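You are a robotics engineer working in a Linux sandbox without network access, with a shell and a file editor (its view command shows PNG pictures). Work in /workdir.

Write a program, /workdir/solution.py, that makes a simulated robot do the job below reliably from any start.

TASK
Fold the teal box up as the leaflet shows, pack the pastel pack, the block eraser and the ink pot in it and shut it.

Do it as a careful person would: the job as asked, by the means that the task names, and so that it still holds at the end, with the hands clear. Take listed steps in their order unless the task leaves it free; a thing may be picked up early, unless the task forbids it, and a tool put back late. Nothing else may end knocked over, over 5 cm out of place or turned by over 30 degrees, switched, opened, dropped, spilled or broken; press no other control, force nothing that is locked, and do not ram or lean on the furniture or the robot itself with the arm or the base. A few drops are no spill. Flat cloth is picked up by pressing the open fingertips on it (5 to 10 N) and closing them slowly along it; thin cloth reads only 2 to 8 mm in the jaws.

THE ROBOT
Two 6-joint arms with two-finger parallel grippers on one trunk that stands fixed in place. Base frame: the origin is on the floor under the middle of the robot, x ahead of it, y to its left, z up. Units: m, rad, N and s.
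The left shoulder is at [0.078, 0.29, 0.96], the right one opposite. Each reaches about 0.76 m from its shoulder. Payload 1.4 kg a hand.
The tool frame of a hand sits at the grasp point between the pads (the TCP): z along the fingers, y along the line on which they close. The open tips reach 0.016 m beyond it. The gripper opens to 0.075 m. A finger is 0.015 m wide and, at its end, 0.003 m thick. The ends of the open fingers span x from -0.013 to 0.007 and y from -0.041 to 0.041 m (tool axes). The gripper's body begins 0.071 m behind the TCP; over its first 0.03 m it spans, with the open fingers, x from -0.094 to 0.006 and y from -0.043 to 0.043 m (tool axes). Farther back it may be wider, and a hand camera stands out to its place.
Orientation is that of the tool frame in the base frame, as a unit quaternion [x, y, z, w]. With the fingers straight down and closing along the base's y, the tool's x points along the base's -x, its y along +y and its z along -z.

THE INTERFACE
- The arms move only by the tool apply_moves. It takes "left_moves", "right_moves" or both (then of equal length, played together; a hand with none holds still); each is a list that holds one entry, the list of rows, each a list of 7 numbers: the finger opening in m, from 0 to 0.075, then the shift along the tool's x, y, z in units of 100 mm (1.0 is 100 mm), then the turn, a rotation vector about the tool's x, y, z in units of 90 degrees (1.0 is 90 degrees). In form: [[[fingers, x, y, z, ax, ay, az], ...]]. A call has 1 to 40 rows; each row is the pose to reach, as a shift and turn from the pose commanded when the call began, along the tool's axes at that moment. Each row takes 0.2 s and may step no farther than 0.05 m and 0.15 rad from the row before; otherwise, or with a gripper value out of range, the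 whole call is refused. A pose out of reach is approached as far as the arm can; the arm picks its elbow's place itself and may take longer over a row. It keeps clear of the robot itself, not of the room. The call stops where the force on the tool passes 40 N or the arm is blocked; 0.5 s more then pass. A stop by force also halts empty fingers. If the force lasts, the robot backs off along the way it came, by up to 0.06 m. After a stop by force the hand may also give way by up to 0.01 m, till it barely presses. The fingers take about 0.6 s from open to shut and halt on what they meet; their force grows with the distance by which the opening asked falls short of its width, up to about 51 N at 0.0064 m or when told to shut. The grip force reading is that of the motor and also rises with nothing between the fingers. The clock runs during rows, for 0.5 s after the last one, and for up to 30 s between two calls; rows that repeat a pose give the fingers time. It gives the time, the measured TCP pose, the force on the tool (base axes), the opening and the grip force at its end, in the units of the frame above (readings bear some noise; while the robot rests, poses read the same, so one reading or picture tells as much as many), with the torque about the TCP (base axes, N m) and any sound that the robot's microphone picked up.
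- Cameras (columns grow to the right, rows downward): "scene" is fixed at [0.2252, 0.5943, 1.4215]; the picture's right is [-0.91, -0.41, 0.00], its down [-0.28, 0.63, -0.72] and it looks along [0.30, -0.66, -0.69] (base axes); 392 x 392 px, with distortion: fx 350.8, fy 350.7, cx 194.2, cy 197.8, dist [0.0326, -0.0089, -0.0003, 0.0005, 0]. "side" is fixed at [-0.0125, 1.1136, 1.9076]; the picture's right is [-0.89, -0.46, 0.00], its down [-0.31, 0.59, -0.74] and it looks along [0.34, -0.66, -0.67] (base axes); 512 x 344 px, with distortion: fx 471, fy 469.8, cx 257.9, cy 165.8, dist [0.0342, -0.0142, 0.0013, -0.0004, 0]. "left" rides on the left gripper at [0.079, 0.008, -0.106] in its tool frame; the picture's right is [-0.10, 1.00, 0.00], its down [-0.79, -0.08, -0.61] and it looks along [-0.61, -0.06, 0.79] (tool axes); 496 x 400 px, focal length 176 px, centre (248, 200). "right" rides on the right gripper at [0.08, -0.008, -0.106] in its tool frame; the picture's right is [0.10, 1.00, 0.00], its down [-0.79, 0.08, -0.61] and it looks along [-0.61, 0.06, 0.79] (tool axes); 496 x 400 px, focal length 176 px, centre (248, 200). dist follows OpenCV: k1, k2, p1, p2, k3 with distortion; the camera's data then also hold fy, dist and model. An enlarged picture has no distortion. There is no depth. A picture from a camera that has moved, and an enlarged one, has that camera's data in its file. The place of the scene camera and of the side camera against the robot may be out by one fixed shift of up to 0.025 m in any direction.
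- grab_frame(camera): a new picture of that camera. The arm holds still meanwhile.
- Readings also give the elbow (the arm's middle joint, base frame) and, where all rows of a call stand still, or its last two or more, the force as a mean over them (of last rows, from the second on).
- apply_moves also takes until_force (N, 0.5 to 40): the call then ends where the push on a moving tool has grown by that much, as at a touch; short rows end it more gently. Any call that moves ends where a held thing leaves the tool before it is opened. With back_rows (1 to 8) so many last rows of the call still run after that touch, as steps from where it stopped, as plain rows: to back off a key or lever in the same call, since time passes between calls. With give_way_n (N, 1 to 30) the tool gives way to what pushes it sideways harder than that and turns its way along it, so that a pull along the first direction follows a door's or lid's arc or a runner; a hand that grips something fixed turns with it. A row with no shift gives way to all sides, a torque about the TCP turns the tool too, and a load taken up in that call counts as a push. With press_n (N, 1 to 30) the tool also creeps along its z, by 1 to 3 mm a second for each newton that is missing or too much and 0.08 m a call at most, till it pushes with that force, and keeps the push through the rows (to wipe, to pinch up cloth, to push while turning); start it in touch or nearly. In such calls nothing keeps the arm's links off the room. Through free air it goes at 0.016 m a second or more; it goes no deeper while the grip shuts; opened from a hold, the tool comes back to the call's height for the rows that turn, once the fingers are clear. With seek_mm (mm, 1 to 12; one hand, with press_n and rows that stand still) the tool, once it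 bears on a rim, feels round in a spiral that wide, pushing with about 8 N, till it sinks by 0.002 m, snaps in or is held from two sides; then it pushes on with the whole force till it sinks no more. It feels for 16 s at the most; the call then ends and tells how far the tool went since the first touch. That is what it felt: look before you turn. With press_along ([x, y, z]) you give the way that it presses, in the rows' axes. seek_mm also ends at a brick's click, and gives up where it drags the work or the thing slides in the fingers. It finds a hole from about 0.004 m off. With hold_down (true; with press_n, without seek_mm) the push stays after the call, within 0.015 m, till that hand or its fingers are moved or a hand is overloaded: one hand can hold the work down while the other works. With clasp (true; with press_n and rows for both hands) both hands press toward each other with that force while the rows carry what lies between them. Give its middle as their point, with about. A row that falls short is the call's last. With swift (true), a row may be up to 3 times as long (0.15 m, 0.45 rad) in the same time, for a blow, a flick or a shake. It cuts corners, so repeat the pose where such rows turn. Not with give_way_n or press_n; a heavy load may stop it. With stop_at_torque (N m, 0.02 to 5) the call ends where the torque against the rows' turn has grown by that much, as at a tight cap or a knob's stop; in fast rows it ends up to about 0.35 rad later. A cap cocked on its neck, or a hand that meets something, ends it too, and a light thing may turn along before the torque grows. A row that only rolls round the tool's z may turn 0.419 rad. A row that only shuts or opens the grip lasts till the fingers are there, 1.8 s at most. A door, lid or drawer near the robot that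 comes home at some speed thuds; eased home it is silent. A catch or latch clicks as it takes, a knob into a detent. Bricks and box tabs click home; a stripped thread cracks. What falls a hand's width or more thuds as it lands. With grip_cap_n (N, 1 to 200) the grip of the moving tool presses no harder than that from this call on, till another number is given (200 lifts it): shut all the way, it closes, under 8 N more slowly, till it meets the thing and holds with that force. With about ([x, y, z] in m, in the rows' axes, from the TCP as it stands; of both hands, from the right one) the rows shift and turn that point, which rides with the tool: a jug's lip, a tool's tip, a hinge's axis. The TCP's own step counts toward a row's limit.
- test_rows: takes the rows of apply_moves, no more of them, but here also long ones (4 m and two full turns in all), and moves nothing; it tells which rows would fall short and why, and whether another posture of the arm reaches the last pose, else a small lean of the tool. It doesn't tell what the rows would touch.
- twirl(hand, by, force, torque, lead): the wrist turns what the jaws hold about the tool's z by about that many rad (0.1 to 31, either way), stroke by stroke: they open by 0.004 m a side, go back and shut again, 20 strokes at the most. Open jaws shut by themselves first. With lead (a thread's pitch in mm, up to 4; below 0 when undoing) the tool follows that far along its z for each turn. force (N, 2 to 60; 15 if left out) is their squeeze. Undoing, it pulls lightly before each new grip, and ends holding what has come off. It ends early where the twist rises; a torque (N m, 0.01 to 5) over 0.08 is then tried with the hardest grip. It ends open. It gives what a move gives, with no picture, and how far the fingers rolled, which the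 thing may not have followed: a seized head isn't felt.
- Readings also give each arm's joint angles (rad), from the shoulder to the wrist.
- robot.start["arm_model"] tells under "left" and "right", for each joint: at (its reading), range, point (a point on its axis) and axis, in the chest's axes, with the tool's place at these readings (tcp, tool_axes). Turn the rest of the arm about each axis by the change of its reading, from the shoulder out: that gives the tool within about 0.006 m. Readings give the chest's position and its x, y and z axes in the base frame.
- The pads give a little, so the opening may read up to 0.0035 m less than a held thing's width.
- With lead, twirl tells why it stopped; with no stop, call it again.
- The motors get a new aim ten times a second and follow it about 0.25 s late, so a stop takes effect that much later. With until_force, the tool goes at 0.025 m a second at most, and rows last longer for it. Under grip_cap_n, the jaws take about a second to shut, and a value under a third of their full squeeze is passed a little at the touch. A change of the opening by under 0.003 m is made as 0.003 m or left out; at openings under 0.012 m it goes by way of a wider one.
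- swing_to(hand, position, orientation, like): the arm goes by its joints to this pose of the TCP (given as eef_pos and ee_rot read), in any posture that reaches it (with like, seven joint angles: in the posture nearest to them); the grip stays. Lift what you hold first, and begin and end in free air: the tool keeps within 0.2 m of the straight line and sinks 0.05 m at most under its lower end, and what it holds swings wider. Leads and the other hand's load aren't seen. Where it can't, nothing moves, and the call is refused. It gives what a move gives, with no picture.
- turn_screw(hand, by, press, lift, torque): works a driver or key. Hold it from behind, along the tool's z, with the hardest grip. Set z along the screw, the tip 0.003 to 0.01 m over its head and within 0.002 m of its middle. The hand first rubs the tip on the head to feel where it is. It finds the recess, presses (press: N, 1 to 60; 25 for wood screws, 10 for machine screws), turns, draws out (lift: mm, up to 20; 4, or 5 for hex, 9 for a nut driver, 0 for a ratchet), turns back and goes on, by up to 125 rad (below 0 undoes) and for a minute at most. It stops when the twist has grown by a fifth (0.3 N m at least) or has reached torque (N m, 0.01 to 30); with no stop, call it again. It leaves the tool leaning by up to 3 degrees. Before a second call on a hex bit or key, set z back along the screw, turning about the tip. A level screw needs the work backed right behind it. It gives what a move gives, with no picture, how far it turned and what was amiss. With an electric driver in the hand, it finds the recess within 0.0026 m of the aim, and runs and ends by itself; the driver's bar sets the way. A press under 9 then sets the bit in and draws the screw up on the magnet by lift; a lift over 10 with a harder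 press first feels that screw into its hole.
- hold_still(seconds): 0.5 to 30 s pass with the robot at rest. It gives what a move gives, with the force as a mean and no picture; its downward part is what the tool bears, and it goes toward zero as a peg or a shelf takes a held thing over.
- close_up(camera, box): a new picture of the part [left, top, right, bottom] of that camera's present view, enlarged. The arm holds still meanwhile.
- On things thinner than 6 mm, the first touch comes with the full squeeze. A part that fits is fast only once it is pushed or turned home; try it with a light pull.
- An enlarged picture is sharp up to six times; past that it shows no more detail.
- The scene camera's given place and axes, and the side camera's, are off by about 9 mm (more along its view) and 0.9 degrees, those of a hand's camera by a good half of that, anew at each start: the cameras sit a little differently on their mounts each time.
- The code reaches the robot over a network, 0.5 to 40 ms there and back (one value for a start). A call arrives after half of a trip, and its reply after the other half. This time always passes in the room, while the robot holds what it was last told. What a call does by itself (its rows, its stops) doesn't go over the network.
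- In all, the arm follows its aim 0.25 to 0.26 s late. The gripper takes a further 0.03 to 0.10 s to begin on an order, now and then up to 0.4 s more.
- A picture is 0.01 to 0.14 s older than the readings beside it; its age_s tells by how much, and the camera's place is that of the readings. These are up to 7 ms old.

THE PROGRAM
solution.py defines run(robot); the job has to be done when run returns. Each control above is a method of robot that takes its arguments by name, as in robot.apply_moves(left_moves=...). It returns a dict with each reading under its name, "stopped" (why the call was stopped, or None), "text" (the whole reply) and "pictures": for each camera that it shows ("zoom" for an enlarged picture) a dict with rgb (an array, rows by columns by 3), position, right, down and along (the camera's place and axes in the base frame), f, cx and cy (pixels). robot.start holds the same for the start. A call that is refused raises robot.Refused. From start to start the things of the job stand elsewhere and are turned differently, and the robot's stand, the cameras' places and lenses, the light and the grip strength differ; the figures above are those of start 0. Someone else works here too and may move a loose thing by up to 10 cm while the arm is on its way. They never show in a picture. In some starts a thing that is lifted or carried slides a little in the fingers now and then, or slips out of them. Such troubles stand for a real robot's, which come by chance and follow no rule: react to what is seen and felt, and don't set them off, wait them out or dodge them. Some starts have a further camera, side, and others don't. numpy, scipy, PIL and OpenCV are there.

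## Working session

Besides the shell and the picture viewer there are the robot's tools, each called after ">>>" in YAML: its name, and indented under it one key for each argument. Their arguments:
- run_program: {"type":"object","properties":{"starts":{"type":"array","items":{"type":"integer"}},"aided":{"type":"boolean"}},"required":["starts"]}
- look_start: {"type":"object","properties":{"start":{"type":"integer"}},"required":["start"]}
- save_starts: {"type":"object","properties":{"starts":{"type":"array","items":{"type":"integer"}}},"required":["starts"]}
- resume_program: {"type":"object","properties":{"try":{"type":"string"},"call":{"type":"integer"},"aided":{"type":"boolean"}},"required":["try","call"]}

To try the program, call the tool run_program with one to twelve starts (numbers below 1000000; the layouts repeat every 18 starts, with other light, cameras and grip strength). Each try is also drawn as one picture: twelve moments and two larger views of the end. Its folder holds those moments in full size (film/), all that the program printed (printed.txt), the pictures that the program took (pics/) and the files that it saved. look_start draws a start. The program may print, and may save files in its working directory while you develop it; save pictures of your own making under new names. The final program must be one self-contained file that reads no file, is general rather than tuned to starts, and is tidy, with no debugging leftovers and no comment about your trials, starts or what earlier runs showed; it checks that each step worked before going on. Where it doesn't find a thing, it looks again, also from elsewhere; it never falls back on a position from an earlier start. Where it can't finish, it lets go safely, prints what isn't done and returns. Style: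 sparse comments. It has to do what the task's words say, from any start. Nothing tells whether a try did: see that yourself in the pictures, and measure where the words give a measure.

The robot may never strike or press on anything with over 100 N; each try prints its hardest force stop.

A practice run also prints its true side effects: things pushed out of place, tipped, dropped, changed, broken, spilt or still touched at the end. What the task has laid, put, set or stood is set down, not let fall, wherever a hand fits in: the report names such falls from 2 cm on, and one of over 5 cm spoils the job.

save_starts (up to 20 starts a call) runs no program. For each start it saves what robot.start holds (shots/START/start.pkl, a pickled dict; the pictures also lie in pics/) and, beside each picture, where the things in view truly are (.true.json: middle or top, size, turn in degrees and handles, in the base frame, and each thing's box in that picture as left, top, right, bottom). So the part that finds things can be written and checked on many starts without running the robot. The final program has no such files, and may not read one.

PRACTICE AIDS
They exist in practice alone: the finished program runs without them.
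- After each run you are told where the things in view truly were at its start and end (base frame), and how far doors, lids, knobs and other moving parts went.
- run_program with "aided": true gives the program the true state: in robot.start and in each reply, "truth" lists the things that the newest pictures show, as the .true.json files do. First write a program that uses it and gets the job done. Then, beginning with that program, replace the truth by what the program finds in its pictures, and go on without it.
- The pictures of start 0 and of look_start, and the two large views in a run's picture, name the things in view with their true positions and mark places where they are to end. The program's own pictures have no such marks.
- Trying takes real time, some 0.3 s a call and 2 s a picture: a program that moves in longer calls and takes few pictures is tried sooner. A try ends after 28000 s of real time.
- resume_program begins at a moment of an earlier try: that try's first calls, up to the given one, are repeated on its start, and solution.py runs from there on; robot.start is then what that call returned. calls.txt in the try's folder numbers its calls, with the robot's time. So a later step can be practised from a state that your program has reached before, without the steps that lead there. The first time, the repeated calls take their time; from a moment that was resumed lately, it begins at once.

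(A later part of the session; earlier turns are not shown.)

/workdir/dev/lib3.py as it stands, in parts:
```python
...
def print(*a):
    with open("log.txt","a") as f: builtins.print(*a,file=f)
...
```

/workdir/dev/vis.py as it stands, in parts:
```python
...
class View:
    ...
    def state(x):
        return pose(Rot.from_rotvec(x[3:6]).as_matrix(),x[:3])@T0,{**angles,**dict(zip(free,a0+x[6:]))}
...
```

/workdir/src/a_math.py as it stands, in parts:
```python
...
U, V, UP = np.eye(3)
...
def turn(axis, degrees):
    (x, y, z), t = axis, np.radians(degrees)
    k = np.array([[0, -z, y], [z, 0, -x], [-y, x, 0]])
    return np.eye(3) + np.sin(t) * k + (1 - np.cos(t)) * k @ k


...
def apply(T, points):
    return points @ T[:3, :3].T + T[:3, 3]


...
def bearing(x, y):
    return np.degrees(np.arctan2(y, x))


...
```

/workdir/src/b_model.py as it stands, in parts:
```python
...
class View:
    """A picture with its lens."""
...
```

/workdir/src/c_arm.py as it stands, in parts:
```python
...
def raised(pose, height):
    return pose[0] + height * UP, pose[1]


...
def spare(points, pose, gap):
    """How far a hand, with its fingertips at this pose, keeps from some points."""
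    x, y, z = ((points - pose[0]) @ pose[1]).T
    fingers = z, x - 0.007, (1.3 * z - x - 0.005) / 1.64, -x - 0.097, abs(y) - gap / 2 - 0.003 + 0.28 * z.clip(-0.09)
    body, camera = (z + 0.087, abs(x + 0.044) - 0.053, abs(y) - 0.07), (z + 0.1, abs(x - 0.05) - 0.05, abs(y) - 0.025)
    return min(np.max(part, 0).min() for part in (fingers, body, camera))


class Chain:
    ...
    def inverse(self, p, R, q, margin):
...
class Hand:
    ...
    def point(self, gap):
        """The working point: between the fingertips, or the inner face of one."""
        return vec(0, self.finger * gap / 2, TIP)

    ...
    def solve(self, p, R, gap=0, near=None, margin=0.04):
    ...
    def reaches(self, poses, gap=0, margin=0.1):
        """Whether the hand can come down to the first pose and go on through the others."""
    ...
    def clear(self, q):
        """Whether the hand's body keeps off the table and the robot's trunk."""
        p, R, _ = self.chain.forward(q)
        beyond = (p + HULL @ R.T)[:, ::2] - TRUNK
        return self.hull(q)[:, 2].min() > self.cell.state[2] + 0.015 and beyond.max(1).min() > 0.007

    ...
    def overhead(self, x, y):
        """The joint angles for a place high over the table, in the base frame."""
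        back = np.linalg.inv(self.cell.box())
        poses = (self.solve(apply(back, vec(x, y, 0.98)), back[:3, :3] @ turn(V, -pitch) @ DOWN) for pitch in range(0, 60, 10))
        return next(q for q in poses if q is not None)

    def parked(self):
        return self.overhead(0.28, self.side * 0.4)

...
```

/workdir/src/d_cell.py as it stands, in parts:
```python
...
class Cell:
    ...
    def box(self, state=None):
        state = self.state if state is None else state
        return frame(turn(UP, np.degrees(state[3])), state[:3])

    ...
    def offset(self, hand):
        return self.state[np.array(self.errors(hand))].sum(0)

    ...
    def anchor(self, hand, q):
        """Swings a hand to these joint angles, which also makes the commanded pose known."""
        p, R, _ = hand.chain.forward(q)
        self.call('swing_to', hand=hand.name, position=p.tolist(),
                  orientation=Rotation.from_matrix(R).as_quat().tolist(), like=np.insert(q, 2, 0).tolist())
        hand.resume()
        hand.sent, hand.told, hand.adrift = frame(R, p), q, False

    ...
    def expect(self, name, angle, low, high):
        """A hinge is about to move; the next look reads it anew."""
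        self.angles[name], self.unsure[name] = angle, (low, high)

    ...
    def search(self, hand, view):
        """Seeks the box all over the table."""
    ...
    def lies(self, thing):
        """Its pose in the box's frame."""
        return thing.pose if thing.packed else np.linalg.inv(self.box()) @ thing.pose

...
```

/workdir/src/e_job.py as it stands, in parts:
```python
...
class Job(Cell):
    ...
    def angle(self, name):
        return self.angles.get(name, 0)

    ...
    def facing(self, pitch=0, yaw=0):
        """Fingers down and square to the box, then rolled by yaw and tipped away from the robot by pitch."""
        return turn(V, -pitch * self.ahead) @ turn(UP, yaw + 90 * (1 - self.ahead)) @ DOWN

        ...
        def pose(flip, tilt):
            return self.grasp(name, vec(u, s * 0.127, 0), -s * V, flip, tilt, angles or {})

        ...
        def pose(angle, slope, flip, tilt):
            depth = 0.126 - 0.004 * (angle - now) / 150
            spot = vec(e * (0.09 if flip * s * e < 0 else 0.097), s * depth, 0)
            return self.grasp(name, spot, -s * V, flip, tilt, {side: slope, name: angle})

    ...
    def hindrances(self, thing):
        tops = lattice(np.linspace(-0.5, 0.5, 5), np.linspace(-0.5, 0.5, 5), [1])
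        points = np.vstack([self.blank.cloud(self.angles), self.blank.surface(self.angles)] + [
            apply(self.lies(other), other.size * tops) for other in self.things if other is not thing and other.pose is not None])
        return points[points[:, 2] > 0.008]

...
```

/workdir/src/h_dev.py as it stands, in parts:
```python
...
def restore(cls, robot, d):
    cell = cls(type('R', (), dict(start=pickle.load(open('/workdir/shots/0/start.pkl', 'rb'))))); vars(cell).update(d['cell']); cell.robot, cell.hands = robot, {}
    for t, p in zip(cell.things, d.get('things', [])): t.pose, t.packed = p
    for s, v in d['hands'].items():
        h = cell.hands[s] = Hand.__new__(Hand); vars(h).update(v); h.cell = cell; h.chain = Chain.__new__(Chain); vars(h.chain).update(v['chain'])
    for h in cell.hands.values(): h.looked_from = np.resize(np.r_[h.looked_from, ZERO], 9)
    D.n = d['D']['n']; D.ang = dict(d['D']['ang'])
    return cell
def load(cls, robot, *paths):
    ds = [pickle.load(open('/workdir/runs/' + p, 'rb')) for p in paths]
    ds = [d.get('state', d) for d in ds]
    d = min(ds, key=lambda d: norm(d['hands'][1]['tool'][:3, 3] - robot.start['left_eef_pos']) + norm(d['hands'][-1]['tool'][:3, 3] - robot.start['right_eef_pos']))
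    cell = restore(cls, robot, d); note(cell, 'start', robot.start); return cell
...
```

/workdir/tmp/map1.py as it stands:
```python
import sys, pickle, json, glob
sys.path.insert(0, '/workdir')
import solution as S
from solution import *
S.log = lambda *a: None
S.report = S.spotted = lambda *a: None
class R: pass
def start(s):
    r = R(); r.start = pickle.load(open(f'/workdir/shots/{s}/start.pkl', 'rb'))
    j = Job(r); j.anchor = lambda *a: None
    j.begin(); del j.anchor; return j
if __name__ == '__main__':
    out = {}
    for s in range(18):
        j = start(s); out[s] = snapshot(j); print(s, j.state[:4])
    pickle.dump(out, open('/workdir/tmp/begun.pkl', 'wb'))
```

```bash
cd /workdir && cat src/b_model.py; cat dev/b.sh dev/m1.py dev/x9.py dev/lg.sh
```

```text
# ---------------------------------------------------------------- the blank

HALF = 0.0015
SIDES = {1: 'left ', -1: 'right '}
WOOD = vec(0.2, 0.31)
SLOT = np.array([(-60, 37.5), (-55.3, 37.5), (-55.3, 74.5), (-60, 74.5)]) / 1e3


def cut_pattern():
    """Each panel's parent, hinge (point and axis) and outline on the flat blank, in mm."""
    panels = {}
    for name, parent, u0, v0, u1, v1 in [
            ('floor', None, -64, 101.5, 64, 101.5), ('front', 'floor', -64, 102.5, -107.3, 102.5),
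            ('top', 'front', -107.3, 98.5, -113.7, 98.5), ('inner', 'top', -113.7, 98, -153.8, 98),
            ('back', 'floor', 64, 101.5, 107.3, 101.5), ('lid', 'back', 107.3, 97, 225, 97),
            ('flap', 'lid', 225, 91, 257, 80.5)]:
        panels[name] = parent, (u0, 0), -np.sign(u0) * V, [(u0, v0), (u1, v1), (u1, -v1), (u0, -v0)]
    for s, n in SIDES.items():
        for name, parent, (u, v), axis, outline in [
                ('side', 'floor', (0, 101.5), s * U, [(-60.5, 101.5), (-60.5, 145), (60.5, 145), (60.5, 101.5)]),
                ('front ear', n + 'side', (-60.5, 124), V,
                 [(-60.5, 105), (-115, 105), (-115, 133), (-95, 143), (-60.5, 143)]),
                ('back ear', n + 'side', (60.5, 124), -V,
                 [(60.5, 105), (60.5, 143), (90, 143), (108.5, 133), (108.5, 105)]),
                ('tab', 'inner', (-153.8, 56), V, [(-153.8, 39), (-156.8, 41), (-156.8, 72), (-153.8, 74)]),
                ('wing', 'lid', (170, 97), s * U,
                 [(110.7, 97), (114, 105.5), (121, 114.3), (133, 123.7), (149, 131.5), (201, 131.5), (215, 97)])]:
            panels[n + name] = parent, (u, s * v), axis, [(a, s * b) for a, b in outline]
    return panels


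def inside(points, polygon):
    edge = np.roll(polygon, -1, 0) - polygon
    normal = np.c_[-edge[:, 1], edge[:, 0]]
    return (points @ normal.T >= (normal * polygon).sum(1)).all(-1)


def anticlockwise(polygon):
    (x, y), (nx, ny) = polygon.T, np.roll(polygon, -1, 0).T
    return polygon if (x * ny - y * nx).sum() > 0 else polygon[::-1]


class Blank:
    """The jointed model of the box and the edges of it that a camera sees."""

    def __init__(self):
        panels = cut_pattern()
        self.names = list(panels)
        self.parent = {k: p[0] for k, p in panels.items()}
        self.pivot = {k: vec(*p[1], 0) / 1e3 for k, p in panels.items()}
        self.axis = {k: p[2] for k, p in panels.items()}
        self.polygon = {k: anticlockwise(np.array(p[3]) / 1e3) for k, p in panels.items()}
        slots = [('floor', anticlockwise(SLOT * [1, s])[::-1]) for s in SIDES]
        samples = []
        for name, polygon in list(self.polygon.items()) + slots:
            joined = [self.polygon[k] for k in self.names if self.parent[k] == name or self.parent[name] == k]
            for a, b in zip(polygon, np.roll(polygon, -1, 0)):
                count, along = max(1, int(norm(b - a) / 0.004)), (b - a) / norm(b - a)
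                for p in a + np.outer((np.arange(count) + 0.5) / count, b - a):
                    crease = any(inside(p + 2e-4 * vec(along[1], -along[0]), other) for other in joined)
                    samples += [[*p, 0, *along, 0, self.names.index(name), face] for face in ([0] if crease else SIDES)]
        samples = np.array(samples)
        self.point, self.along = samples[:, :3], samples[:, 3:6]
        self.owner, self.face = samples[:, 6].astype(int), samples[:, 7]

    def frames(self, angles):
        out = {'floor': frame(np.eye(3), HALF * UP)}
        for name in self.names[1:]:
            R, pivot = turn(self.axis[name], angles.get(name, 0)), self.pivot[name]
            out[name] = out[self.parent[name]] @ frame(R, pivot - R @ pivot)
        return out

    def stack(self, angles):
        return np.array(list(self.frames(angles).values()))

    def branch(self, names):
        """Which panels move with these hinges."""
        moved = set(names)
        for name in self.names:
            if self.parent[name] in moved:
                moved.add(name)
        return np.array([name in moved for name in self.names])

    def cloud(self, angles):
        T = self.stack(angles)[self.owner]
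        return np.einsum('nij,nj->ni', T[:, :3, :3], self.point) + T[:, :3, 3]

    def surface(self, angles):
        grid = lattice(np.arange(-0.15, 0.26, 0.0202), np.arange(-0.14, 0.145, 0.02), [0])
        return np.vstack([apply(T, grid[inside(grid[:, :2], self.polygon[k])]) for k, T in self.frames(angles).items()])

    def depth(self, frames, rays, skip):
        depth = np.full(len(rays), np.inf)
        for i, (T, polygon) in enumerate(zip(frames, self.polygon.values())):
            R, t = T[:3, :3], T[:3, 3]
            normal = R[:, 2] * -np.sign(R[:, 2] @ t)
            k = (t @ normal + HALF) / np.minimum(rays @ normal, -1e-9)
            hit = inside((rays * k[:, None] - t) @ R[:, :2], polygon) & (k > 0) & (skip != i)
            depth[hit] = np.minimum(depth[hit], k[hit])
        return depth

    def outline(self, T, angles, focal):
        """Where teal ends in a view: panel, place on it, place before the camera, outward direction."""
        frames = T @ self.stack(angles)
        R = frames[self.owner, :3, :3]
        P = np.einsum('nij,nj->ni', R, self.point) + frames[self.owner, :3, 3]
        along, normal = np.einsum('nij,nj->ni', R, self.along), R[:, :, 2]
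        out, distance = np.cross(along, normal), norm(P)
        ray, pixel = P / distance[:, None], distance[:, None] / focal
        facing, cut = -(normal * ray).sum(1), self.face != 0
        own = np.where(cut, facing * self.face, abs(facing)) > 0.08
        bare = cut & (-(out * ray).sum(1) * 2 * HALF > 0.7 * pixel[:, 0])
        normal = normal * self.face[:, None]
        across = np.cross(along, ray)
        across *= (np.sign((across * np.where(bare[:, None], -normal, out)).sum(1)) / (norm(across) + 1e-9))[:, None]
        shift = HALF * np.where(cut[:, None], normal, across)
        P = P + shift
        inner, outer = ((self.depth(frames, P + k * pixel * across, self.owner) - 1) * distance for k in (-1.5, 2))
        bare &= outer > 0.002
        keep = np.where(own, (inner > -0.001) & (bare | np.isinf(outer)), bare & (inner > 0.002) & np.isfinite(inner))
        keep &= P[:, 2] > 0.02
        for F in frames:
            if abs(F[:3, 2] @ F[:3, 3]) < 0.012:
                keep &= bare & np.isfinite(self.depth(frames, P - 4 * pixel * across, -1)) | (
                    abs((P - F[:3, 3]) @ F[:3, 2]) > 0.004)
        local = self.point[keep] + np.einsum('nji,nj->ni', R[keep], shift[keep])
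        return self.owner[keep], local, P[keep], across[keep]


class View:
    """A picture with its lens."""

    def __init__(self, picture):
        self.rgb, self.focal = picture['rgb'], picture['f']
        self.centre = vec(picture['cx'], picture['cy']) - 0.5
        self.scale = vec(self.focal, picture.get('fy', self.focal))
        self.bend = picture.get('dist', [0, 0])
        axes = np.array([picture['right'], picture['down'], picture['along']]).T
        self.pose = frame(Rotation.from_matrix(axes).as_matrix(), picture['position'])
        self.smooth = cv2.GaussianBlur(self.rgb.astype('f4'), (0, 0), 0.6)
        self.grey = self.smooth.mean(2)
        self.tint = self.smooth[..., 1:].mean(2) - self.smooth[..., 0]
        self.teal = self.tint / (self.grey + 20)
        card = self.teal > 0.3
        level, hue = np.median([self.grey[card], self.teal[card]], 1) if card.sum() > 50 else (100, 0.5)
        self.teal += 0.5 * (0.5 - hue)
        dull = (abs(self.teal) < 0.17) | (self.grey < 0.36 * level) & (self.teal < 0.3)
        chroma = -np.diff(np.log(self.smooth + 12))
        table = (abs(chroma - WOOD) < 0.13).all(2) & (self.grey > 60)
        usual, light = (np.median(chroma[table], 0), np.median(self.grey[table])) if table.sum() > 500 else (WOOD, 140)
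        a, b = (chroma - usual).transpose(2, 0, 1)
        wood = (abs(a) < 0.07) & (abs(b) < 0.13) & (self.grey > 45)
        self.colour = dict(wood=wood, dark=(dull | (self.grey < 0.62 * light)) & (self.teal < 0.3),
                           yellow=(a < 0.13) & (a > -0.3) & (b > 0.27), pink=(a > 0.05) & (b < -0.33),
                           red=(a > 0.42) & (abs(b + 0.15) < 0.2) & (self.smooth[..., 0] > 60))
        hiding = (dull & (self.grey < 0.85 * light) | self.colour['yellow'] | self.colour['pink']).astype('u1')
        self.blocked = cv2.dilate(cv2.morphologyEx(hiding, cv2.MORPH_OPEN, np.ones((5, 5))), np.ones((5, 5))) > 0

    def pixel(self, P):
        x = P[..., :2] / np.maximum(P[..., 2:], 1e-3)
        r2 = np.minimum((x * x).sum(-1, keepdims=True), 1)
        return x * (1 + self.bend[0] * r2 + self.bend[1] * r2 * r2) * self.scale + self.centre

    def edges(self, P, across, reach):
        """Seeks the nearest end of teal across each point, within reach pixels."""
        at = self.pixel(P)
        way = self.pixel(P + 1e-4 * across) - at
        way /= norm(way)[:, None] + 1e-12
        size = np.array(self.teal.shape[::-1])
        col, row = np.clip(np.round(at).astype(int), 0, size - 1).T
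        usable = (at > 3).all(1) & (at < size - 4).all(1) & ~self.blocked[row, col]
        steps = np.arange(-reach - 2, reach + 2.1, 0.5)
        lines = (at[:, None] + steps[None, :, None] * way[:, None]).transpose(2, 0, 1)[::-1]
        teal, tint = (map_coordinates(a, lines, order=1, mode='nearest') for a in (self.teal, self.tint))
        drop = tint[:, 3:-5] - tint[:, 5:-3]
        good = (teal[:, :-8] > 0.25) & (teal[:, 1:-7] - teal[:, 7:-1] > 0.25)
        good &= map_coordinates(self.blocked, lines[:, :, 4:-4], order=0, mode='nearest') == 0
        good[:, 1:-1] &= (drop[:, 1:-1] >= drop[:, :-2]) & (drop[:, 1:-1] > drop[:, 2:])
        good[:, [0, -1]] = False
        i, j = np.arange(len(at)), np.argmin(np.where(good, abs(steps[4:-4]), 1e3), 1).clip(1, drop.shape[1] - 2)
        a, b, c = drop[i, j - 1], drop[i, j], drop[i, j + 1]
        off = steps[4:-4][j] + 0.25 * np.clip((c - a) / np.maximum(2 * b - a - c, 1e-6), -1, 1)
        return at, way, off, usable, usable & good[i, j]

    def fingertip(self, guess, reach=22, zoom=4):
        grey = cv2.GaussianBlur(self.rgb.astype('f4').max(2), (0, 0), 0.5)
        patch = cv2.getRectSubPix(grey, (2 * reach, 2 * reach), tuple(map(float, guess)))
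        patch = cv2.resize(patch, None, fx=zoom, fy=zoom, interpolation=cv2.INTER_CUBIC)
        band = reach * zoom // 2
        dark, light = np.percentile(patch[-band:], 12), np.median(patch[:band])
        count, label = cv2.connectedComponents((patch < dark + min(0.5 * (light - dark), 45)).astype('u1'))
        rooted = np.bincount(label[-1], minlength=count)
        rooted[0] = 0
        rows, cols = np.nonzero(label == rooted.argmax())
        if light < 1.35 * dark + 10 or rooted.max() == 0 or rows.min() < 2:
            return None
        end = rows < rows.min() + 0.16 * band
        return guess + vec(cols[end].mean() + 0.5, rows.min()) / zoom - reach


class Thing:
    """A block to be packed, known by its size and by the colour of itself or of its cap."""

    def __init__(self, name, size, colour, slot, cap=None):
        self.name, self.size, self.colour, self.slot = name, vec(*size), colour, vec(*slot, 2 * HALF)
        self.corners = self.size * lattice((-0.5, 0.5), (-0.5, 0.5), (0, 1))
        self.stances = [[self.corners]]
        if cap:
            radius, low = cap
            mark = np.array([turn(UP, a) @ vec(radius, 0, z) for a in range(0, 360, 30) for z in (low, size[2])])
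            upright, middle = [mark, np.minimum(self.corners, vec(1, 1, low))], self.corners.mean(0)
            self.stances = [upright, [(part - middle) @ turn(V, 90) + middle for part in upright]]
        self.pose, self.packed = None, False

    def seek(self, view, T, level):
        """How well, and in what pose, the thing explains a blot of its colour. T leads from the base to the camera."""
        mask = cv2.morphologyEx(view.colour[self.colour].astype('u1'), cv2.MORPH_CLOSE, np.ones((5, 5)))
        back, fits = np.linalg.inv(T), [(0, 0, None)]
        for contour in cv2.findContours(mask, cv2.RETR_EXTERNAL, cv2.CHAIN_APPROX_NONE)[0]:
            hull = cv2.convexHull(contour)
            ray = back[:3, :3] @ np.r_[(contour.mean((0, 1)) - view.centre) / view.scale, 1]
            for shapes, odds in zip(self.stances, (1, 0.8)):
                start = back[:3, 3] + ray * (level + shapes[0][:, 2].mean() - back[2, 3]) / min(ray[2], -0.05)
                if cv2.contourArea(hull) > 8 and ray[2] < -0.1 and 0.1 < start[0] < 0.85 and abs(start[1]) < 0.5:
                    match, pose = self.explain(view, T, hull, vec(*start[:2], level), shapes)
                    fits.append((odds * match, match, pose))
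        return max(fits, key=lambda fit: fit[0])[1:]

    def explain(self, view, T, hull, start, shapes):
        """Fits the coloured part to a blot, and the body under it, if any, to what is dark round the blot."""
        def pose(x):
            R = turn(UP, 4 * x[2])
            return frame(R, start + vec(x[0], x[1], 0) / 1e3 - R @ shapes[0].mean(0) * [1, 1, 0])

        def outline(points, x):
            return cv2.convexHull(view.pixel(apply(T @ pose(x), points)).astype('f4'))[:, 0]

        def cover(polygon, grown=0):
            edge = np.roll(polygon, -1, 0) - polygon
            normal = np.c_[-edge[:, 1], edge[:, 0]] / (norm(edge)[:, None] + 1e-9)
            return np.clip((grid @ normal.T - (normal * polygon).sum(1)).min(1) + 0.5 + grown, 0, 1)

        def covers(x):
            masks = [cover(outline(points, x)) for points in shapes]
            far, near = (norm(apply(T @ pose(x), shapes[i].mean(0))) for i in (0, -1))
            return masks[0] * (1 - masks[-1] * (far > near)), masks[-1]

        def cost(x):
            return -sum(mask @ vote for mask, vote in zip(covers(x), votes[:len(shapes)]))

        if not 0.18 < cv2.contourArea(hull) / cv2.contourArea(outline(shapes[0], ZERO)) < 2:
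            return 0, None
        shown = view.pixel(apply(T, start + (0.02 + self.size[1] / 2) * lattice((-1, 1), (-1, 1), (0, 0.7))))
        low, high = np.clip([shown.min(0), shown.max(0)], 0, view.grey.shape[::-1]).astype(int)
        grid = lattice(*map(range, low, high)).astype(int)
        own, dark = cover(hull[:, 0], 0.8), view.colour['dark'][grid[:, 1], grid[:, 0]]
        votes = np.maximum(2 * own - 1, 0.7 * dark - 1), np.maximum(own, dark) - 0.5
        guess = min((vec(0, 0, a / 4) for a in range(0, 360, 14)), key=cost)
        x = minimize(cost, guess, method='Nelder-Mead',
                     options=dict(initial_simplex=guess + 3 * np.eye(4, 3), xatol=0.1, fatol=0.1)).x
        mark, body = covers(x)
        return mark @ own / (np.maximum(mark, own).sum() + 1) * (body @ np.maximum(own, dark)) / (body.sum() + 1), pose(x)


#!/bin/bash
# b.sh experiment.py : dev build
cd /workdir && cat src/a_math.py src/b_model.py src/c_arm.py src/d_cell.py src/e_*.py src/f_run.py src/h_dev.py $1 > solution.py && echo "run = guarded(main)" >> solution.py && python3 -c "import solution" && echo built
def main(robot):
    try: whole(robot)
    finally:
        r = robot.hold_still(seconds=3); note(None, 'hold_still', r); log('MARK end', D.n, 't%.0f' % D.t, {short(k): round(v) for k, v in D.ang.items() if abs(v) > 1})
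STATES = ['055_start0/state_12.pkl', '055_start7/state_12.pkl', '055_start15/state_12.pkl', '055_start8/state_01.pkl']
def main(robot):
    j = load(Job, robot, *STATES)
    reversed_ = j.ahead < 0
    for i, (what, done, step) in enumerate(j.steps()):
        if 'pack' in what: continue
        j.achieve(what, done, step, tries=2 if 'shut' not in what else 1)
        mark(j, '%02d' % i)
        if reversed_ and 'turn' in what: return
    j.let_go()
    j.call('hold_still', seconds=20)
    mark(j, 'end')
#!/bin/bash
# lg.sh run start [from-mark] : terse log
f=/workdir/runs/$1_start$2/log.txt
if [ -n "$3" ]; then sed -n "/^MARK $3/,\$p" $f; else cat $f; fi | grep -v -E '^[0-9]+ look [lr] [0-9]+ (0\.[789][0-9]|1\.00) \| $' | grep -v -E '^(lift|0 spot)' | sed -E "s/ (top|inner) 89\([0-9]+\)//g" | grep -v -E "^[0-9]+ look [lr] [0-9]+ (0\.[789][0-9]|1\.00)( [LR]BE [0-9]+\([0-9]+\))* \| $" | cut -c1-${W:-190}
```

```bash
cd /workdir && W=170 dev/lg.sh 064 23 11 | head -120
```

```text
MARK 11 369 t756 {'RFE': 90, 'RS': 89, 'LFE': 90, 'LS': 89, 'RBE': 85, 'top': 87, 'front': 89, 'inner': 92, 'LBE': 86, 'LW': 88, 'back': 38, 'RW': 92, 'flap': 64}
berth 365,150 0.0 gain 0.136
373 look l 134 0.81 lid 3(-0) | 
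376 carried l@48,153,25 e0,-1,-1 f0,0,1 g2 | box 0.355 0.150 1 t0
378 look l 139 0.79 lid 2(-0) flap 61(64) | 
  drop 14
  drop 9
plan pastel pack 6 45 43/4 0/4 0,-48
383 look r 156 0.75 lid 3(-0) flap 61(64) | 
383 spot r pack 0.92 36,-229,-51 err 0,-1,0
383 spot r eraser 0.53 188,-239,-36 err -2,1,-2
383 spot r pot 0.31 149,260,-63 err -145,417,10
  drop 9
plan pastel pack 6 45 39/4 0/4 0,-48
386 took r@35,-227,-1 e0,2,-3 f0,-1,-1 g45 | 
387 over r@5,-42,60 e5,6,0 f-1,-1,0 g45 | 
388 look r 172 0.78 lid 2(-0) flap 61(64) | 
392 put r@0,-45,4 e0,3,-1 f0,-1,-1 g45 | 
396 spot r pack 0.93 0,-46,-91 err 2,0,-1
396 spot r eraser 0.00 
396 spot r pot 0.68 288,-155,98 err -6,2,-9
MARK 12 396 t811 {'RFE': 90, 'RS': 89, 'LFE': 90, 'LS': 89, 'RBE': 85, 'top': 87, 'front': 89, 'inner': 92, 'LBE': 86, 'LW': 88, 'back': 38, 'RW': 92, 'flap': 64}
  drop 15
  drop 15
plan block eraser 6 28 55/20 60/20 24,16
399 look r 111 0.45 lid 3(-0) | 
399 spot r pack 0.00 
399 spot r eraser 0.87 189,-240,-33 err -1,-1,1
399 spot r pot 0.80 292,-159,99 err -2,-1,-8
  drop 15
plan block eraser 6 28 57/20 60/20 24,16
404 took r@189,-241,1 e0,0,-1 f0,0,-1 g27 | 
405 over r@26,15,62 e2,-1,2 f0,0,-1 g27 | 
406 look r 131 0.86 lid 3(-0) flap 61(64) | 
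411 put r@23,14,5 e-1,-2,0 f0,1,-3 g27 | 
415 look r 205 0.70 lid 2(-0) flap 60(64) | box 0.354 0.152 1 t0
415 spot r pack 0.94 -3,-45,-90 err -1,1,-0
415 spot r eraser 0.88 25,15,149 err 1,3,-1
415 spot r pot 0.86 294,-158,-163 err -2,0,-0
MARK 13 415 t846 {'RFE': 90, 'RS': 89, 'LFE': 90, 'LS': 89, 'RBE': 85, 'top': 87, 'front': 89, 'inner': 92, 'LBE': 86, 'LW': 88, 'back': 38, 'RW': 92, 'flap': 64}
415 !! pack the things: no hand reaches  | 
419 look l 174 0.71 RBE 89(85) LW 91(88) | 
berth 373,170 0.0 gain 0.017
426 carried l@11,124,25 e1,-1,-2 f0,0,1 g2 | box 0.362 0.173 1 t0
428 !! pack the things: no hand reaches  | 
432 look l 163 0.77 RBE 89(85) LW 100(88) RW 95(92) lid 11(-1) | 
berth 355,190 174.0 gain 0.298
437 look l 22 0.09 RBE 89(85) LW 100(88) RW 95(92) lid 11(-1) | 
437 !! pack the things: the box is not seen where it should be  | 
441 look l 165 0.78 RBE 90(85) LW 101(88) RW 96(92) back 35(38) lid 12(-1) flap 67(64) | 
berth 365,140 174.0 gain 0.281
446 look l 25 0.11 RBE 90(85) LW 101(88) RW 96(92) back 34(38) lid 12(-1) flap 67(64) | 
446 !! pack the things: the box is not seen where it should be  | 
450 look l 166 0.75 RBE 91(85) LBE 89(86) LW 102(88) RW 97(92) back 33(38) lid 14(-1) flap 75(64) | 
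berth 373,170 174.0 gain 0.272
456 look l 23 0.10 RBE 91(85) LBE 89(86) LW 102(88) RW 97(92) back 33(38) lid 14(-1) flap 75(64) | 
456 !! pack the things: the box is not seen where it should be  | 
460 look l 167 0.70 LBE 70(86) LW 104(88) RW 96(92) lid 10(-1) | 
berth 355,190 0.0 gain 0.032
466 look l 140 0.74 LBE 72(86) LW 103(88) RW 95(92) lid 2(-1) flap 60(64) | 
469 carried l@-16,121,25 e1,-1,-2 f0,0,2 g2 | box 0.345 0.190 1 t0
471 look l 141 0.72 LBE 75(86) LW 103(88) lid 2(-1) flap 60(64) | 
471 !! pack the things: no hand reaches  | 
475 look l 203 0.78 RBE 89(85) LW 92(88) lid 6(-1) | 
berth 365,140 0.0 gain 0.030
479 look l 144 0.75 RBE 88(85) flap 61(64) | 
482 carried l@9,58,24 e-1,2,-2 f0,0,1 g2 | box 0.352 0.147 0 t0 LS 89
484 look l 140 0.79 flap 61(64) | 
484 !! pack the things: no hand reaches  | 
488 look l 179 0.76 RBE 90(85) LW 91(88) flap 60(64) | 
berth 373,170 0.0 gain 0.020
492 look l 137 0.74 RBE 88(85) flap 60(64) | 
495 carried l@9,130,24 e0,-1,-2 f0,0,1 g2 | box 0.359 0.172 1 t0
497 look l 139 0.78 flap 60(64) | 
497 !! pack the things: no hand reaches  | 
501 look l 174 0.73 RBE 89(85) LBE 60(86) LW 91(88) RW 97(92) lid 6(-1) | 
berth 355,190 0.0 gain 0.028
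509 carried l@-12,126,26 e2,0,-1 f0,0,1 g2 | box 0.344 0.194 1 t0
511 look l 141 0.75 LBE 60(86) flap 62(64) | 
511 !! pack the things: no hand reaches  | 
515 look l 191 0.73 LBE 71(86) LW 92(88) lid 5(-1) | 
berth 365,140 0.0 gain 0.036
521 look l 149 0.79 LBE 77(86) LW 91(88) flap 61(64) | 
525 carried l@9,54,27 e-2,2,-1 f0,-1,1 g2 | box 0.354 0.148 1 t1
527 look l 147 0.81 LBE 78(86) flap 61(64) | box 0.354 0.148 1 t0
527 !! pack the things: no hand reaches  | 
531 look l 171 0.74 RBE 90(85) LW 91(88) flap 62(64) | 
MARK end 533 t1177 {'RFE': 90, 'RS': 89, 'LFE': 90, 'LS': 90, 'RBE': 85, 'top': 87, 'front': 89, 'inner': 92, 'LBE': 86, 'LW': 88, 'back': 38, 'RW': 92, 'flap': 64}
```

```bash
cd /workdir && cat tmp/dry3.py; cat tmp/sub.py; cat runs/064_start23/printed.txt | head -30
```

```text
from dry import *
S.spotted = lambda *a: None
class Full(Dry):
    def glance(self, hand, thing):
        if thing.pose is None:
            if getattr(thing, 'seen', False):
                p, R = PUT[0]; T = frame(turn(UP, bearing(*R[:2, 1]) - 90 * (WIDTH[0] == thing.size[1]) * 0), p * [1, 1, 0]); thing.packed = abs(p[1]) < 0.09 and abs(p[0]) < 0.06
                thing.pose = T if thing.packed else self.box() @ T
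            else:
                t = self.th[thing.name]; thing.pose = frame(turn(UP, t['yaw']), vec(*t['centre'][:2], self.state[2]))
        thing.seen = True
        return True
    def call(self, control, **a):
        self.clicks += 1
        return Dry.call(self, control, **a)
    def look(self, hand):
        for k in self.unsure:
            if k == 'front' and self.angles['inner' if 'inner' in self.angles else k] == 89.3: self.angles[k] = 89.3
            if k == 'back' and self.angles[k] == 45: self.angles[k] = 38
            if 'ear' in k and self.angles[k] < 80: self.angles[k] = max(self.angles[k], self.was.get(k, 0) + 25); self.was[k] = self.angles[k]
        self.unsure = {}
    def survey(self):
        import traceback
        if len(sys.argv) > 3: print(''.join(l for l in traceback.format_exc().splitlines(True) if 'File' not in l))
        raise Stop()
class Stop(Exception): pass
PUT = [None]; WIDTH = [0]
def say(tag, *h):
    if tag == 'put': PUT[0] = h[0].goal
    if tag.startswith('!!'): print('   ', tag)
S.say = say
for s in eval(sys.argv[1]):
    j = get(s); j.__class__ = Full; j.th = truth(s); j.was = {}
    for h in j.hands.values(): j.anchor(h, h.parked())
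    print('== %d edge %.3f' % (s, j.edge)); t0 = time.time()
    for what, done, step in j.steps():
        out = []; j.low = j.keep = 1
        S.log = lambda *a: a[0] in ('pry', 'lift') or out.append(' '.join(map(str, a[1:] if a[0] != 'berth' else a)).replace('right ', '').replace('left ', '').replace('front ear', '').replace('back ear', ''))
        try: j.achieve(what, done, step)
        except (Stop, Trouble) as e: print('  FAIL', what, e, out); break
        if out and (len(sys.argv) > 2 or 'pack' in what) or j.low < 0.008 or j.keep < 0.003: print('  ', what[-14:], '%d/%d' % (min(99, j.low * 1e3), min(99, j.keep * 1e3)), '; '.join(dict.fromkeys(out)))
def sub(path, *pairs):
    s = open(path).read()
    for a, b in zip(pairs[::2], pairs[1::2]):
        assert s.count(a) == 1, (s.count(a), a)
        s = s.replace(a, b)
    open(path, 'w').write(s)
Setback while trying to pack the things: no hand reaches.
Setback while trying to pack the things: no hand reaches.
Setback while trying to pack the things: the box is not seen where it should be.
Setback while trying to pack the things: the box is not seen where it should be.
Setback while trying to pack the things: the box is not seen where it should be.
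Setback while trying to pack the things: no hand reaches.
Setback while trying to pack the things: no hand reaches.
Setback while trying to pack the things: no hand reaches.
Setback while trying to pack the things: no hand reaches.
Setback while trying to pack the things: no hand reaches.
Stopped: could not pack the things. Not done: pack the things, shut the lid.
```

```bash
cd /workdir && python3 -c "
import cv2,numpy as np
a=[cv2.imread('runs/064_start23/fit_%d.jpg'%n) for n in (419,432)]
cv2.imwrite('tmp/v.png',cv2.resize(np.hstack(a),None,fx=0.75,fy=0.75,interpolation=cv2.INTER_AREA))"; sed -n 1,200p tmp/dry.py
```

```text
"""Dry run: perfect tracking, no physics."""
from map2 import *
S.say = lambda *a: None
class Dry(Job):
    low = 1; jm = 9
    def call(self, control, **a):
        if control == 'apply_moves':
            for h in self.hands.values():
                if h.name + '_moves' in a: h.q, h.tool, h.opening = h.aim, h.sent, h.gap
        if control == 'swing_to':
            h = self.hands[1 if a['hand'] == 'left' else -1]; h.q = np.array(a['like'])[JOINTS]
        return dict(text='', stopped=None)
    def look(self, hand): self.unsure = {}
    def survey(self): raise Trouble('survey')
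    def peek(self, hand, held=None): self.unsure = {}
_expand = Hand.expand
def expand(self, stop, count):
    first = self.aim
    c = _expand(self, stop, count)
    for t in np.linspace(0, 1, min(count, 4) + 1)[1:]:
        q = first + t * (self.aim - first)
        self.cell.low = min(self.cell.low, self.apart(q))
    for k in c:
        p, R, _ = self.chain.forward(k[:6]); x, _, z = (p + HULL @ R.T).T
        self.cell.keep = min(getattr(self.cell, 'keep', 1), np.maximum(x - 0.162, z - 0.858).min())
    return c
Hand.expand = expand
def dry(x, y, yaw, **angles):
    j = get(0); j.__class__ = Dry
    j.state[:] = 0; j.state[:4] = x, y, 0.74, np.radians(yaw); j.angles = {k.replace('_', ' '): v for k, v in angles.items()}
    for h in j.hands.values(): j.anchor(h, h.parked())
    return j
SID = dict(left_side=79, right_side=79)
EAR = dict(SID, left_front_ear=85, right_front_ear=85, left_back_ear=85, right_back_ear=85)
FRO = dict({k: 89 for k in EAR}, front=89, top=89, inner=89)
WIN = dict(FRO, left_wing=83, right_wing=83)
BAC = dict(WIN, back=38, lid=3)
FLA = dict(BAC, flap=79)
def attempt(j, f):
    plans = []
    S.log = lambda *a: plans.append(a)
    try: f(j)
    except Trouble as e: return 'X', plans
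    return '%d/%d' % (min(j.low * 1e3, 99), min(j.keep * 1e3, 99)), plans
def front(j):
    j.raise_front(); j.clicks = 0; j.roll_front()
STEPS = dict(
    ears=(SID, lambda j: [j.fold_ear(s, e) for s in (-1, 1) for e in (1, -1)], lambda P: ','.join(p[2].split(',')[1] for p in P if p[0] == 'plan')),
    rock=(EAR, lambda j: j.rock(), lambda P: ' '.join(str(p[1:]) for p in P)),
    front=(dict(EAR, front=28), front, lambda P: ' '.join(p[1] for p in P)),
    sprung=(dict(EAR, front=53, top=48, inner=63), lambda j: j.roll_front(), lambda P: ''),
    wings=(FRO, lambda j: [j.fold_up(s, 'wing') for s in (1, 1, -1, -1)], lambda P: ','.join(p[2][6:] for p in P[::2])),
    back=(WIN, lambda j: j.raise_back(), lambda P: ' '.join(ints(p[1]) for p in P)),
    flap=(BAC, lambda j: j.fold_flap(), lambda P: ' '.join(ints(np.r_[p[1:4], p[4] * 100]) for p in P)),
    shut=(FLA, lambda j: (j.lower_lid(), j.tuck_flap()), lambda P: ''))
if __name__ == '__main__':
    for name in sys.argv[2:]:
        ang, f, show = STEPS[name]; print('==', name)
        xs = eval(sys.argv[1])
        for x in xs:
            row = []
            for y in 0.06, 0.11, 0.16:
                r, P = attempt(dry(x, y, 0, **ang), f); row.append('%-24s' % (r + ' ' + show(P)))
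            print(x, *row, flush=True)
```

View /workdir/tmp/v.png

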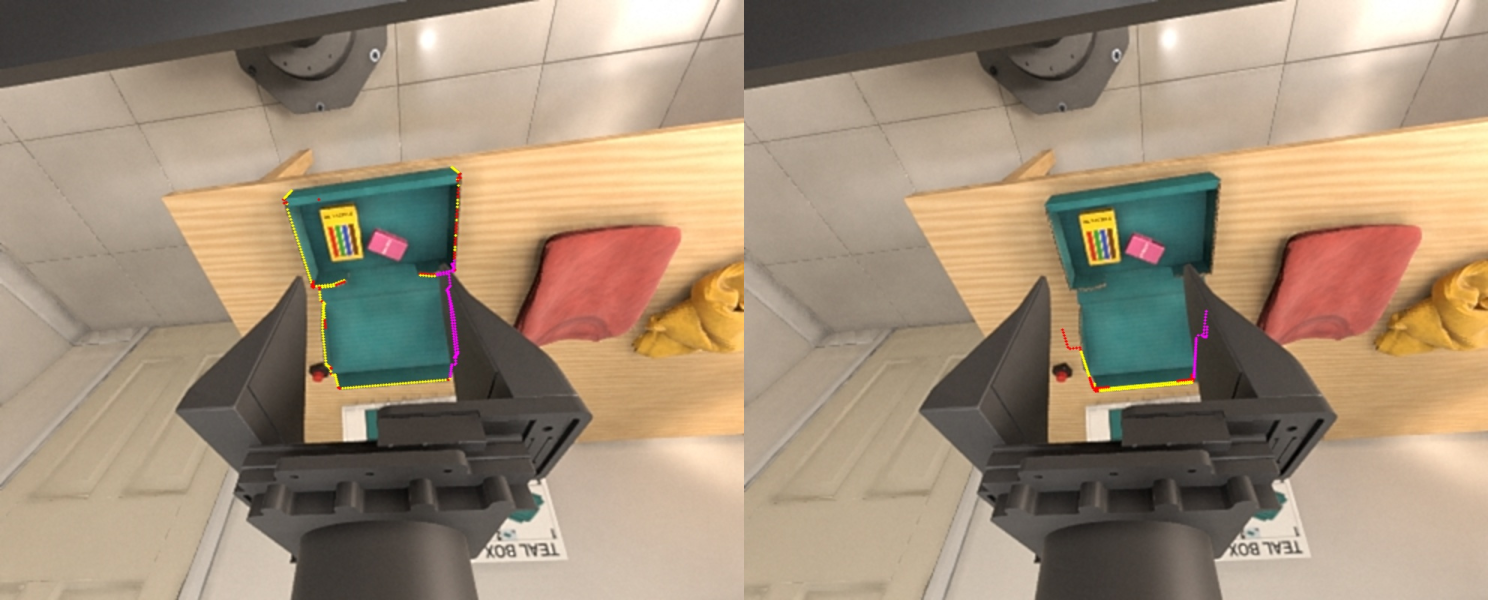

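```bash
cd /workdir && ls runs/064_start23 | head -100 | tr '\n' ' '; ls runs/064_start23/pics | tail -30 | tr '\n' ' '; cat tmp/dbg.py; sed -n 1,30p tmp/map2.py; sed -n 425,440p runs/064_start23/calls.txt | cut -c1-200
```

```text
calls.txt film film.png fit_000.jpg fit_006.jpg fit_010.jpg fit_019.jpg fit_023.jpg fit_033.jpg fit_038.jpg fit_044.jpg fit_048.jpg fit_054.jpg fit_064.jpg fit_068.jpg fit_081.jpg fit_082.jpg fit_086.jpg fit_090.jpg fit_098.jpg fit_101.jpg fit_107.jpg fit_112.jpg fit_116.jpg fit_122.jpg fit_125.jpg fit_131.jpg fit_134.jpg fit_141.jpg fit_145.jpg fit_153.jpg fit_158.jpg fit_166.jpg fit_172.jpg fit_181.jpg fit_186.jpg fit_191.jpg fit_195.jpg fit_201.jpg fit_208.jpg fit_211.jpg fit_226.jpg fit_236.jpg fit_241.jpg fit_246.jpg fit_252.jpg fit_256.jpg fit_265.jpg fit_268.jpg fit_283.jpg fit_287.jpg fit_291.jpg fit_303.jpg fit_307.jpg fit_321.jpg fit_325.jpg fit_331.jpg fit_335.jpg fit_339.jpg fit_346.jpg fit_350.jpg fit_355.jpg fit_358.jpg fit_369.jpg fit_373.jpg fit_378.jpg fit_383.jpg fit_388.jpg fit_396.jpg fit_399.jpg fit_406.jpg fit_415.jpg fit_419.jpg fit_423.jpg fit_428.jpg fit_432.jpg fit_437.jpg fit_441.jpg fit_446.jpg fit_450.jpg fit_456.jpg fit_460.jpg fit_466.jpg fit_471.jpg fit_475.jpg fit_479.jpg fit_484.jpg fit_488.jpg fit_492.jpg fit_497.jpg fit_501.jpg fit_506.jpg fit_511.jpg fit_515.jpg fit_521.jpg fit_527.jpg fit_531.jpg log.txt look_006.pkl look_010.pkl 519_left.json 519_left.png 525_left.json 525_left.png 529_left.json 529_left.png 533_left.json 533_left.png 538_left.json 538_left.png 543_left.json 543_left.png 547_left.json 547_left.png 552_left.json 552_left.png 556_left.json 556_left.png 561_left.json 561_left.png 566_left.json 566_left.png 571_left.json 571_left.png 577_left.json 577_left.png 583_left.json 583_left.png 587_left.json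 587_left.png import sys
sys.argv = ['x', '()']
exec(open('dry3.py').read())
def upto(s, name):
    j = get(s); j.__class__ = Full; j.th = truth(s); j.was = {}
    for h in j.hands.values(): j.anchor(h, h.parked())
    S.log = lambda *a: None
    for what, done, step in j.steps():
        if name in what: return j, done, step
        j.achieve(what, done, step)
from map1 import *
B = pickle.load(open('begun.pkl', 'rb'))
def get(s):
    r = R(); r.start = pickle.load(open(f'/workdir/shots/{s}/start.pkl', 'rb'))
    return restore(Job, r, pickle.loads(pickle.dumps(B[s])))
def truth(s):
    th = {}
    for f in glob.glob(f'/workdir/shots/{s}/pics/*.true.json'):
        for t in json.load(open(f))['things']: th.setdefault(t['name'], t)
    return th
if __name__ == '__main__':
    xs, ys = np.arange(0.85, 0.1, -0.003), np.arange(0.6, -0.35, -0.003)
    G = np.stack([*np.meshgrid(xs, ys, indexing='ij'), np.full((len(xs), len(ys)), 0.74)], -1)
    tiles = []
    for s in range(18):
        j = get(s); im = np.zeros((*G.shape[:2], 3), 'u1'); 
        for side, h in j.hands.items():
            v = View(j.robot.start['pictures'][h.name])
            P = apply(j.camera(h) @ np.linalg.inv(j.box()), G); at = v.pixel(P).astype('f4')
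            w = cv2.remap(v.rgb, at[..., 0], at[..., 1], cv2.INTER_LINEAR)
            ok = (w.max(2) > 75) & (P[..., 2] > 0.02) & ((im.max(2) == 0) | (G[..., 1] < j.state[1]))
            im[ok] = w[ok]
        im = im[..., ::-1].copy()
        for x in np.arange(0.2, 0.81, 0.1):
            for y in np.arange(-0.3, 0.55, 0.1): cv2.circle(im, (int((0.6 - y) / 0.003), int((0.85 - x) / 0.003)), 3 if abs(y) < 0.01 else 1, (255, 0, 0), -1)
        cv2.putText(im, str(s), (3, 18), 0, 0.7, (255, 255, 255), 2); tiles.append(im)
    cv2.imwrite('m.png', np.vstack([np.hstack(tiles[i:i + 6]) for i in (0, 6, 12)]))
425 882.0 s apply_moves
426 882.9 s apply_moves
427 884.7 s apply_moves
428 884.7 s grab_frame
429 897.3 s apply_moves
430 899.4 s apply_moves
431 901.4 s apply_moves
432 901.4 s grab_frame
433 911.3 s apply_moves
434 915.0 s apply_moves
435 915.8 s apply_moves
436 916.5 s apply_moves
437 916.5 s grab_frame
438 923.6 s apply_moves
439 926.8 s apply_moves
440 928.7 s apply_moves
```

```bash
cd /workdir/tmp && cat > rep1.py <<'EOF'
from map2 import *
import glob
run = '/workdir/runs/064_start23/'
tgt = cv2.resize(cv2.imread(run + 'fit_432.jpg'), None, fx=0.5, fy=0.5, interpolation=cv2.INTER_AREA).astype(float)
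best = min((abs(cv2.imread(f).astype(float) - tgt).mean(), f) for f in glob.glob(run + 'pics/*_left.png') if cv2.imread(f).shape == tgt.shape)
print(best)
meta = json.load(open(best[1][:-4] + '.json')); print(meta.keys())
d = pickle.load(open(run + 'look_428.pkl', 'rb'))
r = R(); j = restore(Job, r, d['state']); h = j.hands[1]
pic = dict(meta, rgb=cv2.imread(best[1])[..., ::-1].copy())
v = View(pic)
q = h.overhead(0.3, 0.15)
T = v.pose @ np.linalg.inv(h.mount); h.q = h.chain.inverse(T[:3, 3], T[:3, :3], q, -0.1)
print(h.q - q)
for name in j.leeway.keys() - j.unsure.keys(): j.expect(name, j.angle(name), max(0, j.angle(name) - 25), j.angle(name) + 10)
print(j.unsure)
fit0 = Job.fit
def fit(self, *a, **k):
    s = self.state[:4].copy(); f = fit0(self, *a, **k); print(s, '->', f['x'], f['hits'], f['share']); return f
Job.fit = fit
S.report = lambda *a: None
print(j.search(h, v), j.state)
EOF
sed -n 1,12p map1.py; python3 rep1.py
```

```text
import sys, pickle, json, glob
sys.path.insert(0, '/workdir')
import solution as S
from solution import *
S.log = lambda *a: None
S.report = S.spotted = lambda *a: None
class R: pass
def start(s):
    r = R(); r.start = pickle.load(open(f'/workdir/shots/{s}/start.pkl', 'rb'))
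    j = Job(r); j.anchor = lambda *a: None
    j.begin(); del j.anchor; return j
if __name__ == '__main__':
(np.float64(0.9494926075268817), '/workdir/runs/064_start23/pics/484_left.png')
dict_keys(['position', 'right', 'down', 'along', 'f', 'cx', 'cy', 'age_s'])
[ 0.004  0.007  0.005  0.001  0.001 -0.022]
{'flap': (np.float64(37.47817184635676), np.float64(72.47817184635676)), 'left back ear': (np.float64(60.31213209395206), np.float64(95.31213209395206)), 'right wing': (np.float64(68.29020132937501), np.float64(103.29020132937501)), 'back': (np.float64(13.43740549802498), np.float64(48.43740549802498)), 'lid': (0, np.float64(10.691679714152734)), 'right back ear': (np.float64(63.13043296455936), np.float64(98.13043296455936)), 'left wing': (np.float64(65.36936008122858), np.float64(100.36936008122858))}
[0.376 0.169 0.738 0.012] -> [ 0.376  0.168  0.738  0.013  0.025 -0.002  0.001 -0.067  0.023 -0.033] 169 0.7012448132780082
[0.605 0.175 0.738 3.037] -> [ 0.62   0.157  0.738  3.159  0.025 -0.002  0.002 -0.067  0.023 -0.033] 159 0.7607655502392344
[0.56  0.175 0.738 0.838] -> [ 0.577  0.155  0.738  0.902  0.025 -0.     0.004 -0.063  0.023 -0.033] 23 0.13690476190476192
True [ 0.376  0.168  0.738  0.013  0.025 -0.     0.003 -0.067  0.023 -0.033 -0.    -0.002 -0.002  0.     0.001  0.    -0.006  0.011 -0.012 -0.015  0.042  0.026 -0.001 -0.     0.     0.006  0.004 -0.005]
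```

```bash
cd /workdir/tmp && cat > rep2.py <<'EOF'
from dry import *
d = pickle.load(open('/workdir/runs/064_start23/look_428.pkl', 'rb'))
j = restore(Job, R(), d['state']); j.__class__ = Dry
for h in j.hands.values(): j.anchor(h, h.parked()); h.finger = 0
t = j.things[2]; hand = j.hands[-1]
print(t.pose[:3, 3], j.state[:4], j.offset(hand))
here, points, back = j.lies(t)[:3, 3], j.hindrances(t), np.linalg.inv(j.box())
shoulder = apply(back, hand.chain.point[0]); heading = bearing(*(here - shoulder)[:2])
for depth in 0.016, 0.008, 0:
  for z in 0.008, 0.016:
    for swing in 0, -15, 15:
        out = []
        for pitch in range(30, 72, 3):
            Rr = turn(UP, heading + swing) @ j.facing(pitch, 0)
            p = here + Rr[:, 2] * [depth, depth, 0] + z * UP
            q = hand.solve(p, Rr, 0, None, 0.08)
            out.append('%d:%s' % (pitch, '-' if q is None else 'c' if not hand.clear(q) else 'OK' if hand.reaches([raised((p, Rr), 0.025), (p, Rr)], margin=0.08) else 'a') + ('' if q is None else '%d' % (spare(points, (p, Rr), 0.06) * 1e3)))
        print(depth, z, swing, *out)
EOF
python3 rep2.py
```

```text
[ 0.659 -0.01   0.738] [0.376 0.169 0.738 0.012] [-0.007  0.011 -0.011 -0.01   0.046  0.022]
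0.016 0.008 0 30:- 33:- 36:- 39:- 42:- 45:c46 48:c46 51:c46 54:c46 57:c46 60:c46 63:c46 66:c46 69:c46
0.016 0.008 -15 30:- 33:- 36:- 39:- 42:- 45:c30 48:c30 51:c30 54:c30 57:c30 60:c30 63:c30 66:c30 69:c30
0.016 0.008 15 30:- 33:- 36:- 39:- 42:- 45:c55 48:c55 51:c55 54:c55 57:c55 60:c55 63:c55 66:c55 69:c55
0.016 0.016 0 30:- 33:- 36:- 39:- 42:- 45:OK46 48:c46 51:c46 54:c46 57:c46 60:c46 63:c46 66:c46 69:c46
0.016 0.016 -15 30:- 33:- 36:- 39:- 42:- 45:OK30 48:c30 51:c30 54:c30 57:c30 60:c30 63:c30 66:c30 69:c30
0.016 0.016 15 30:- 33:- 36:- 39:- 42:- 45:OK55 48:c55 51:c55 54:c55 57:c55 60:c55 63:c55 66:c55 69:c55
0.008 0.008 0 30:- 33:- 36:- 39:- 42:a46 45:c46 48:c46 51:c46 54:c46 57:c46 60:c46 63:c46 66:c46 69:c46
0.008 0.008 -15 30:- 33:- 36:- 39:- 42:- 45:c30 48:c30 51:c30 54:c30 57:c30 60:c30 63:c30 66:c30 69:c30
0.008 0.008 15 30:- 33:- 36:- 39:- 42:- 45:c55 48:c55 51:c55 54:c55 57:c55 60:c55 63:c55 66:c55 69:c55
0.008 0.016 0 30:- 33:- 36:- 39:- 42:a46 45:OK46 48:c46 51:c46 54:c46 57:c46 60:c46 63:c46 66:c46 69:c46
0.008 0.016 -15 30:- 33:- 36:- 39:- 42:- 45:OK30 48:c30 51:c30 54:c30 57:c30 60:c30 63:c30 66:c30 69:c30
0.008 0.016 15 30:- 33:- 36:- 39:- 42:- 45:OK55 48:c55 51:c55 54:c55 57:c55 60:c55 63:c55 66:c55 69:c55
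0 0.008 0 30:- 33:- 36:- 39:- 42:OK46 45:c46 48:c46 51:c46 54:c46 57:c46 60:c46 63:c46 66:c46 69:c46
0 0.008 -15 30:- 33:- 36:- 39:- 42:OK30 45:c30 48:c30 51:c30 54:c30 57:c30 60:c30 63:c30 66:c30 69:c30
0 0.008 15 30:- 33:- 36:- 39:- 42:OK55 45:c55 48:c55 51:c55 54:c55 57:c55 60:c55 63:c55 66:c55 69:c55
0 0.016 0 30:- 33:- 36:- 39:- 42:OK46 45:OK46 48:c46 51:c46 54:c46 57:c46 60:c46 63:c46 66:c46 69:c46
0 0.016 -15 30:- 33:- 36:- 39:- 42:a30 45:OK30 48:c30 51:c30 54:c30 57:c30 60:c30 63:c30 66:c30 69:c30
0 0.016 15 30:- 33:- 36:- 39:- 42:a55 45:OK55 48:c55 51:c55 54:c55 57:c55 60:c55 63:c55 66:c55 69:c55
```

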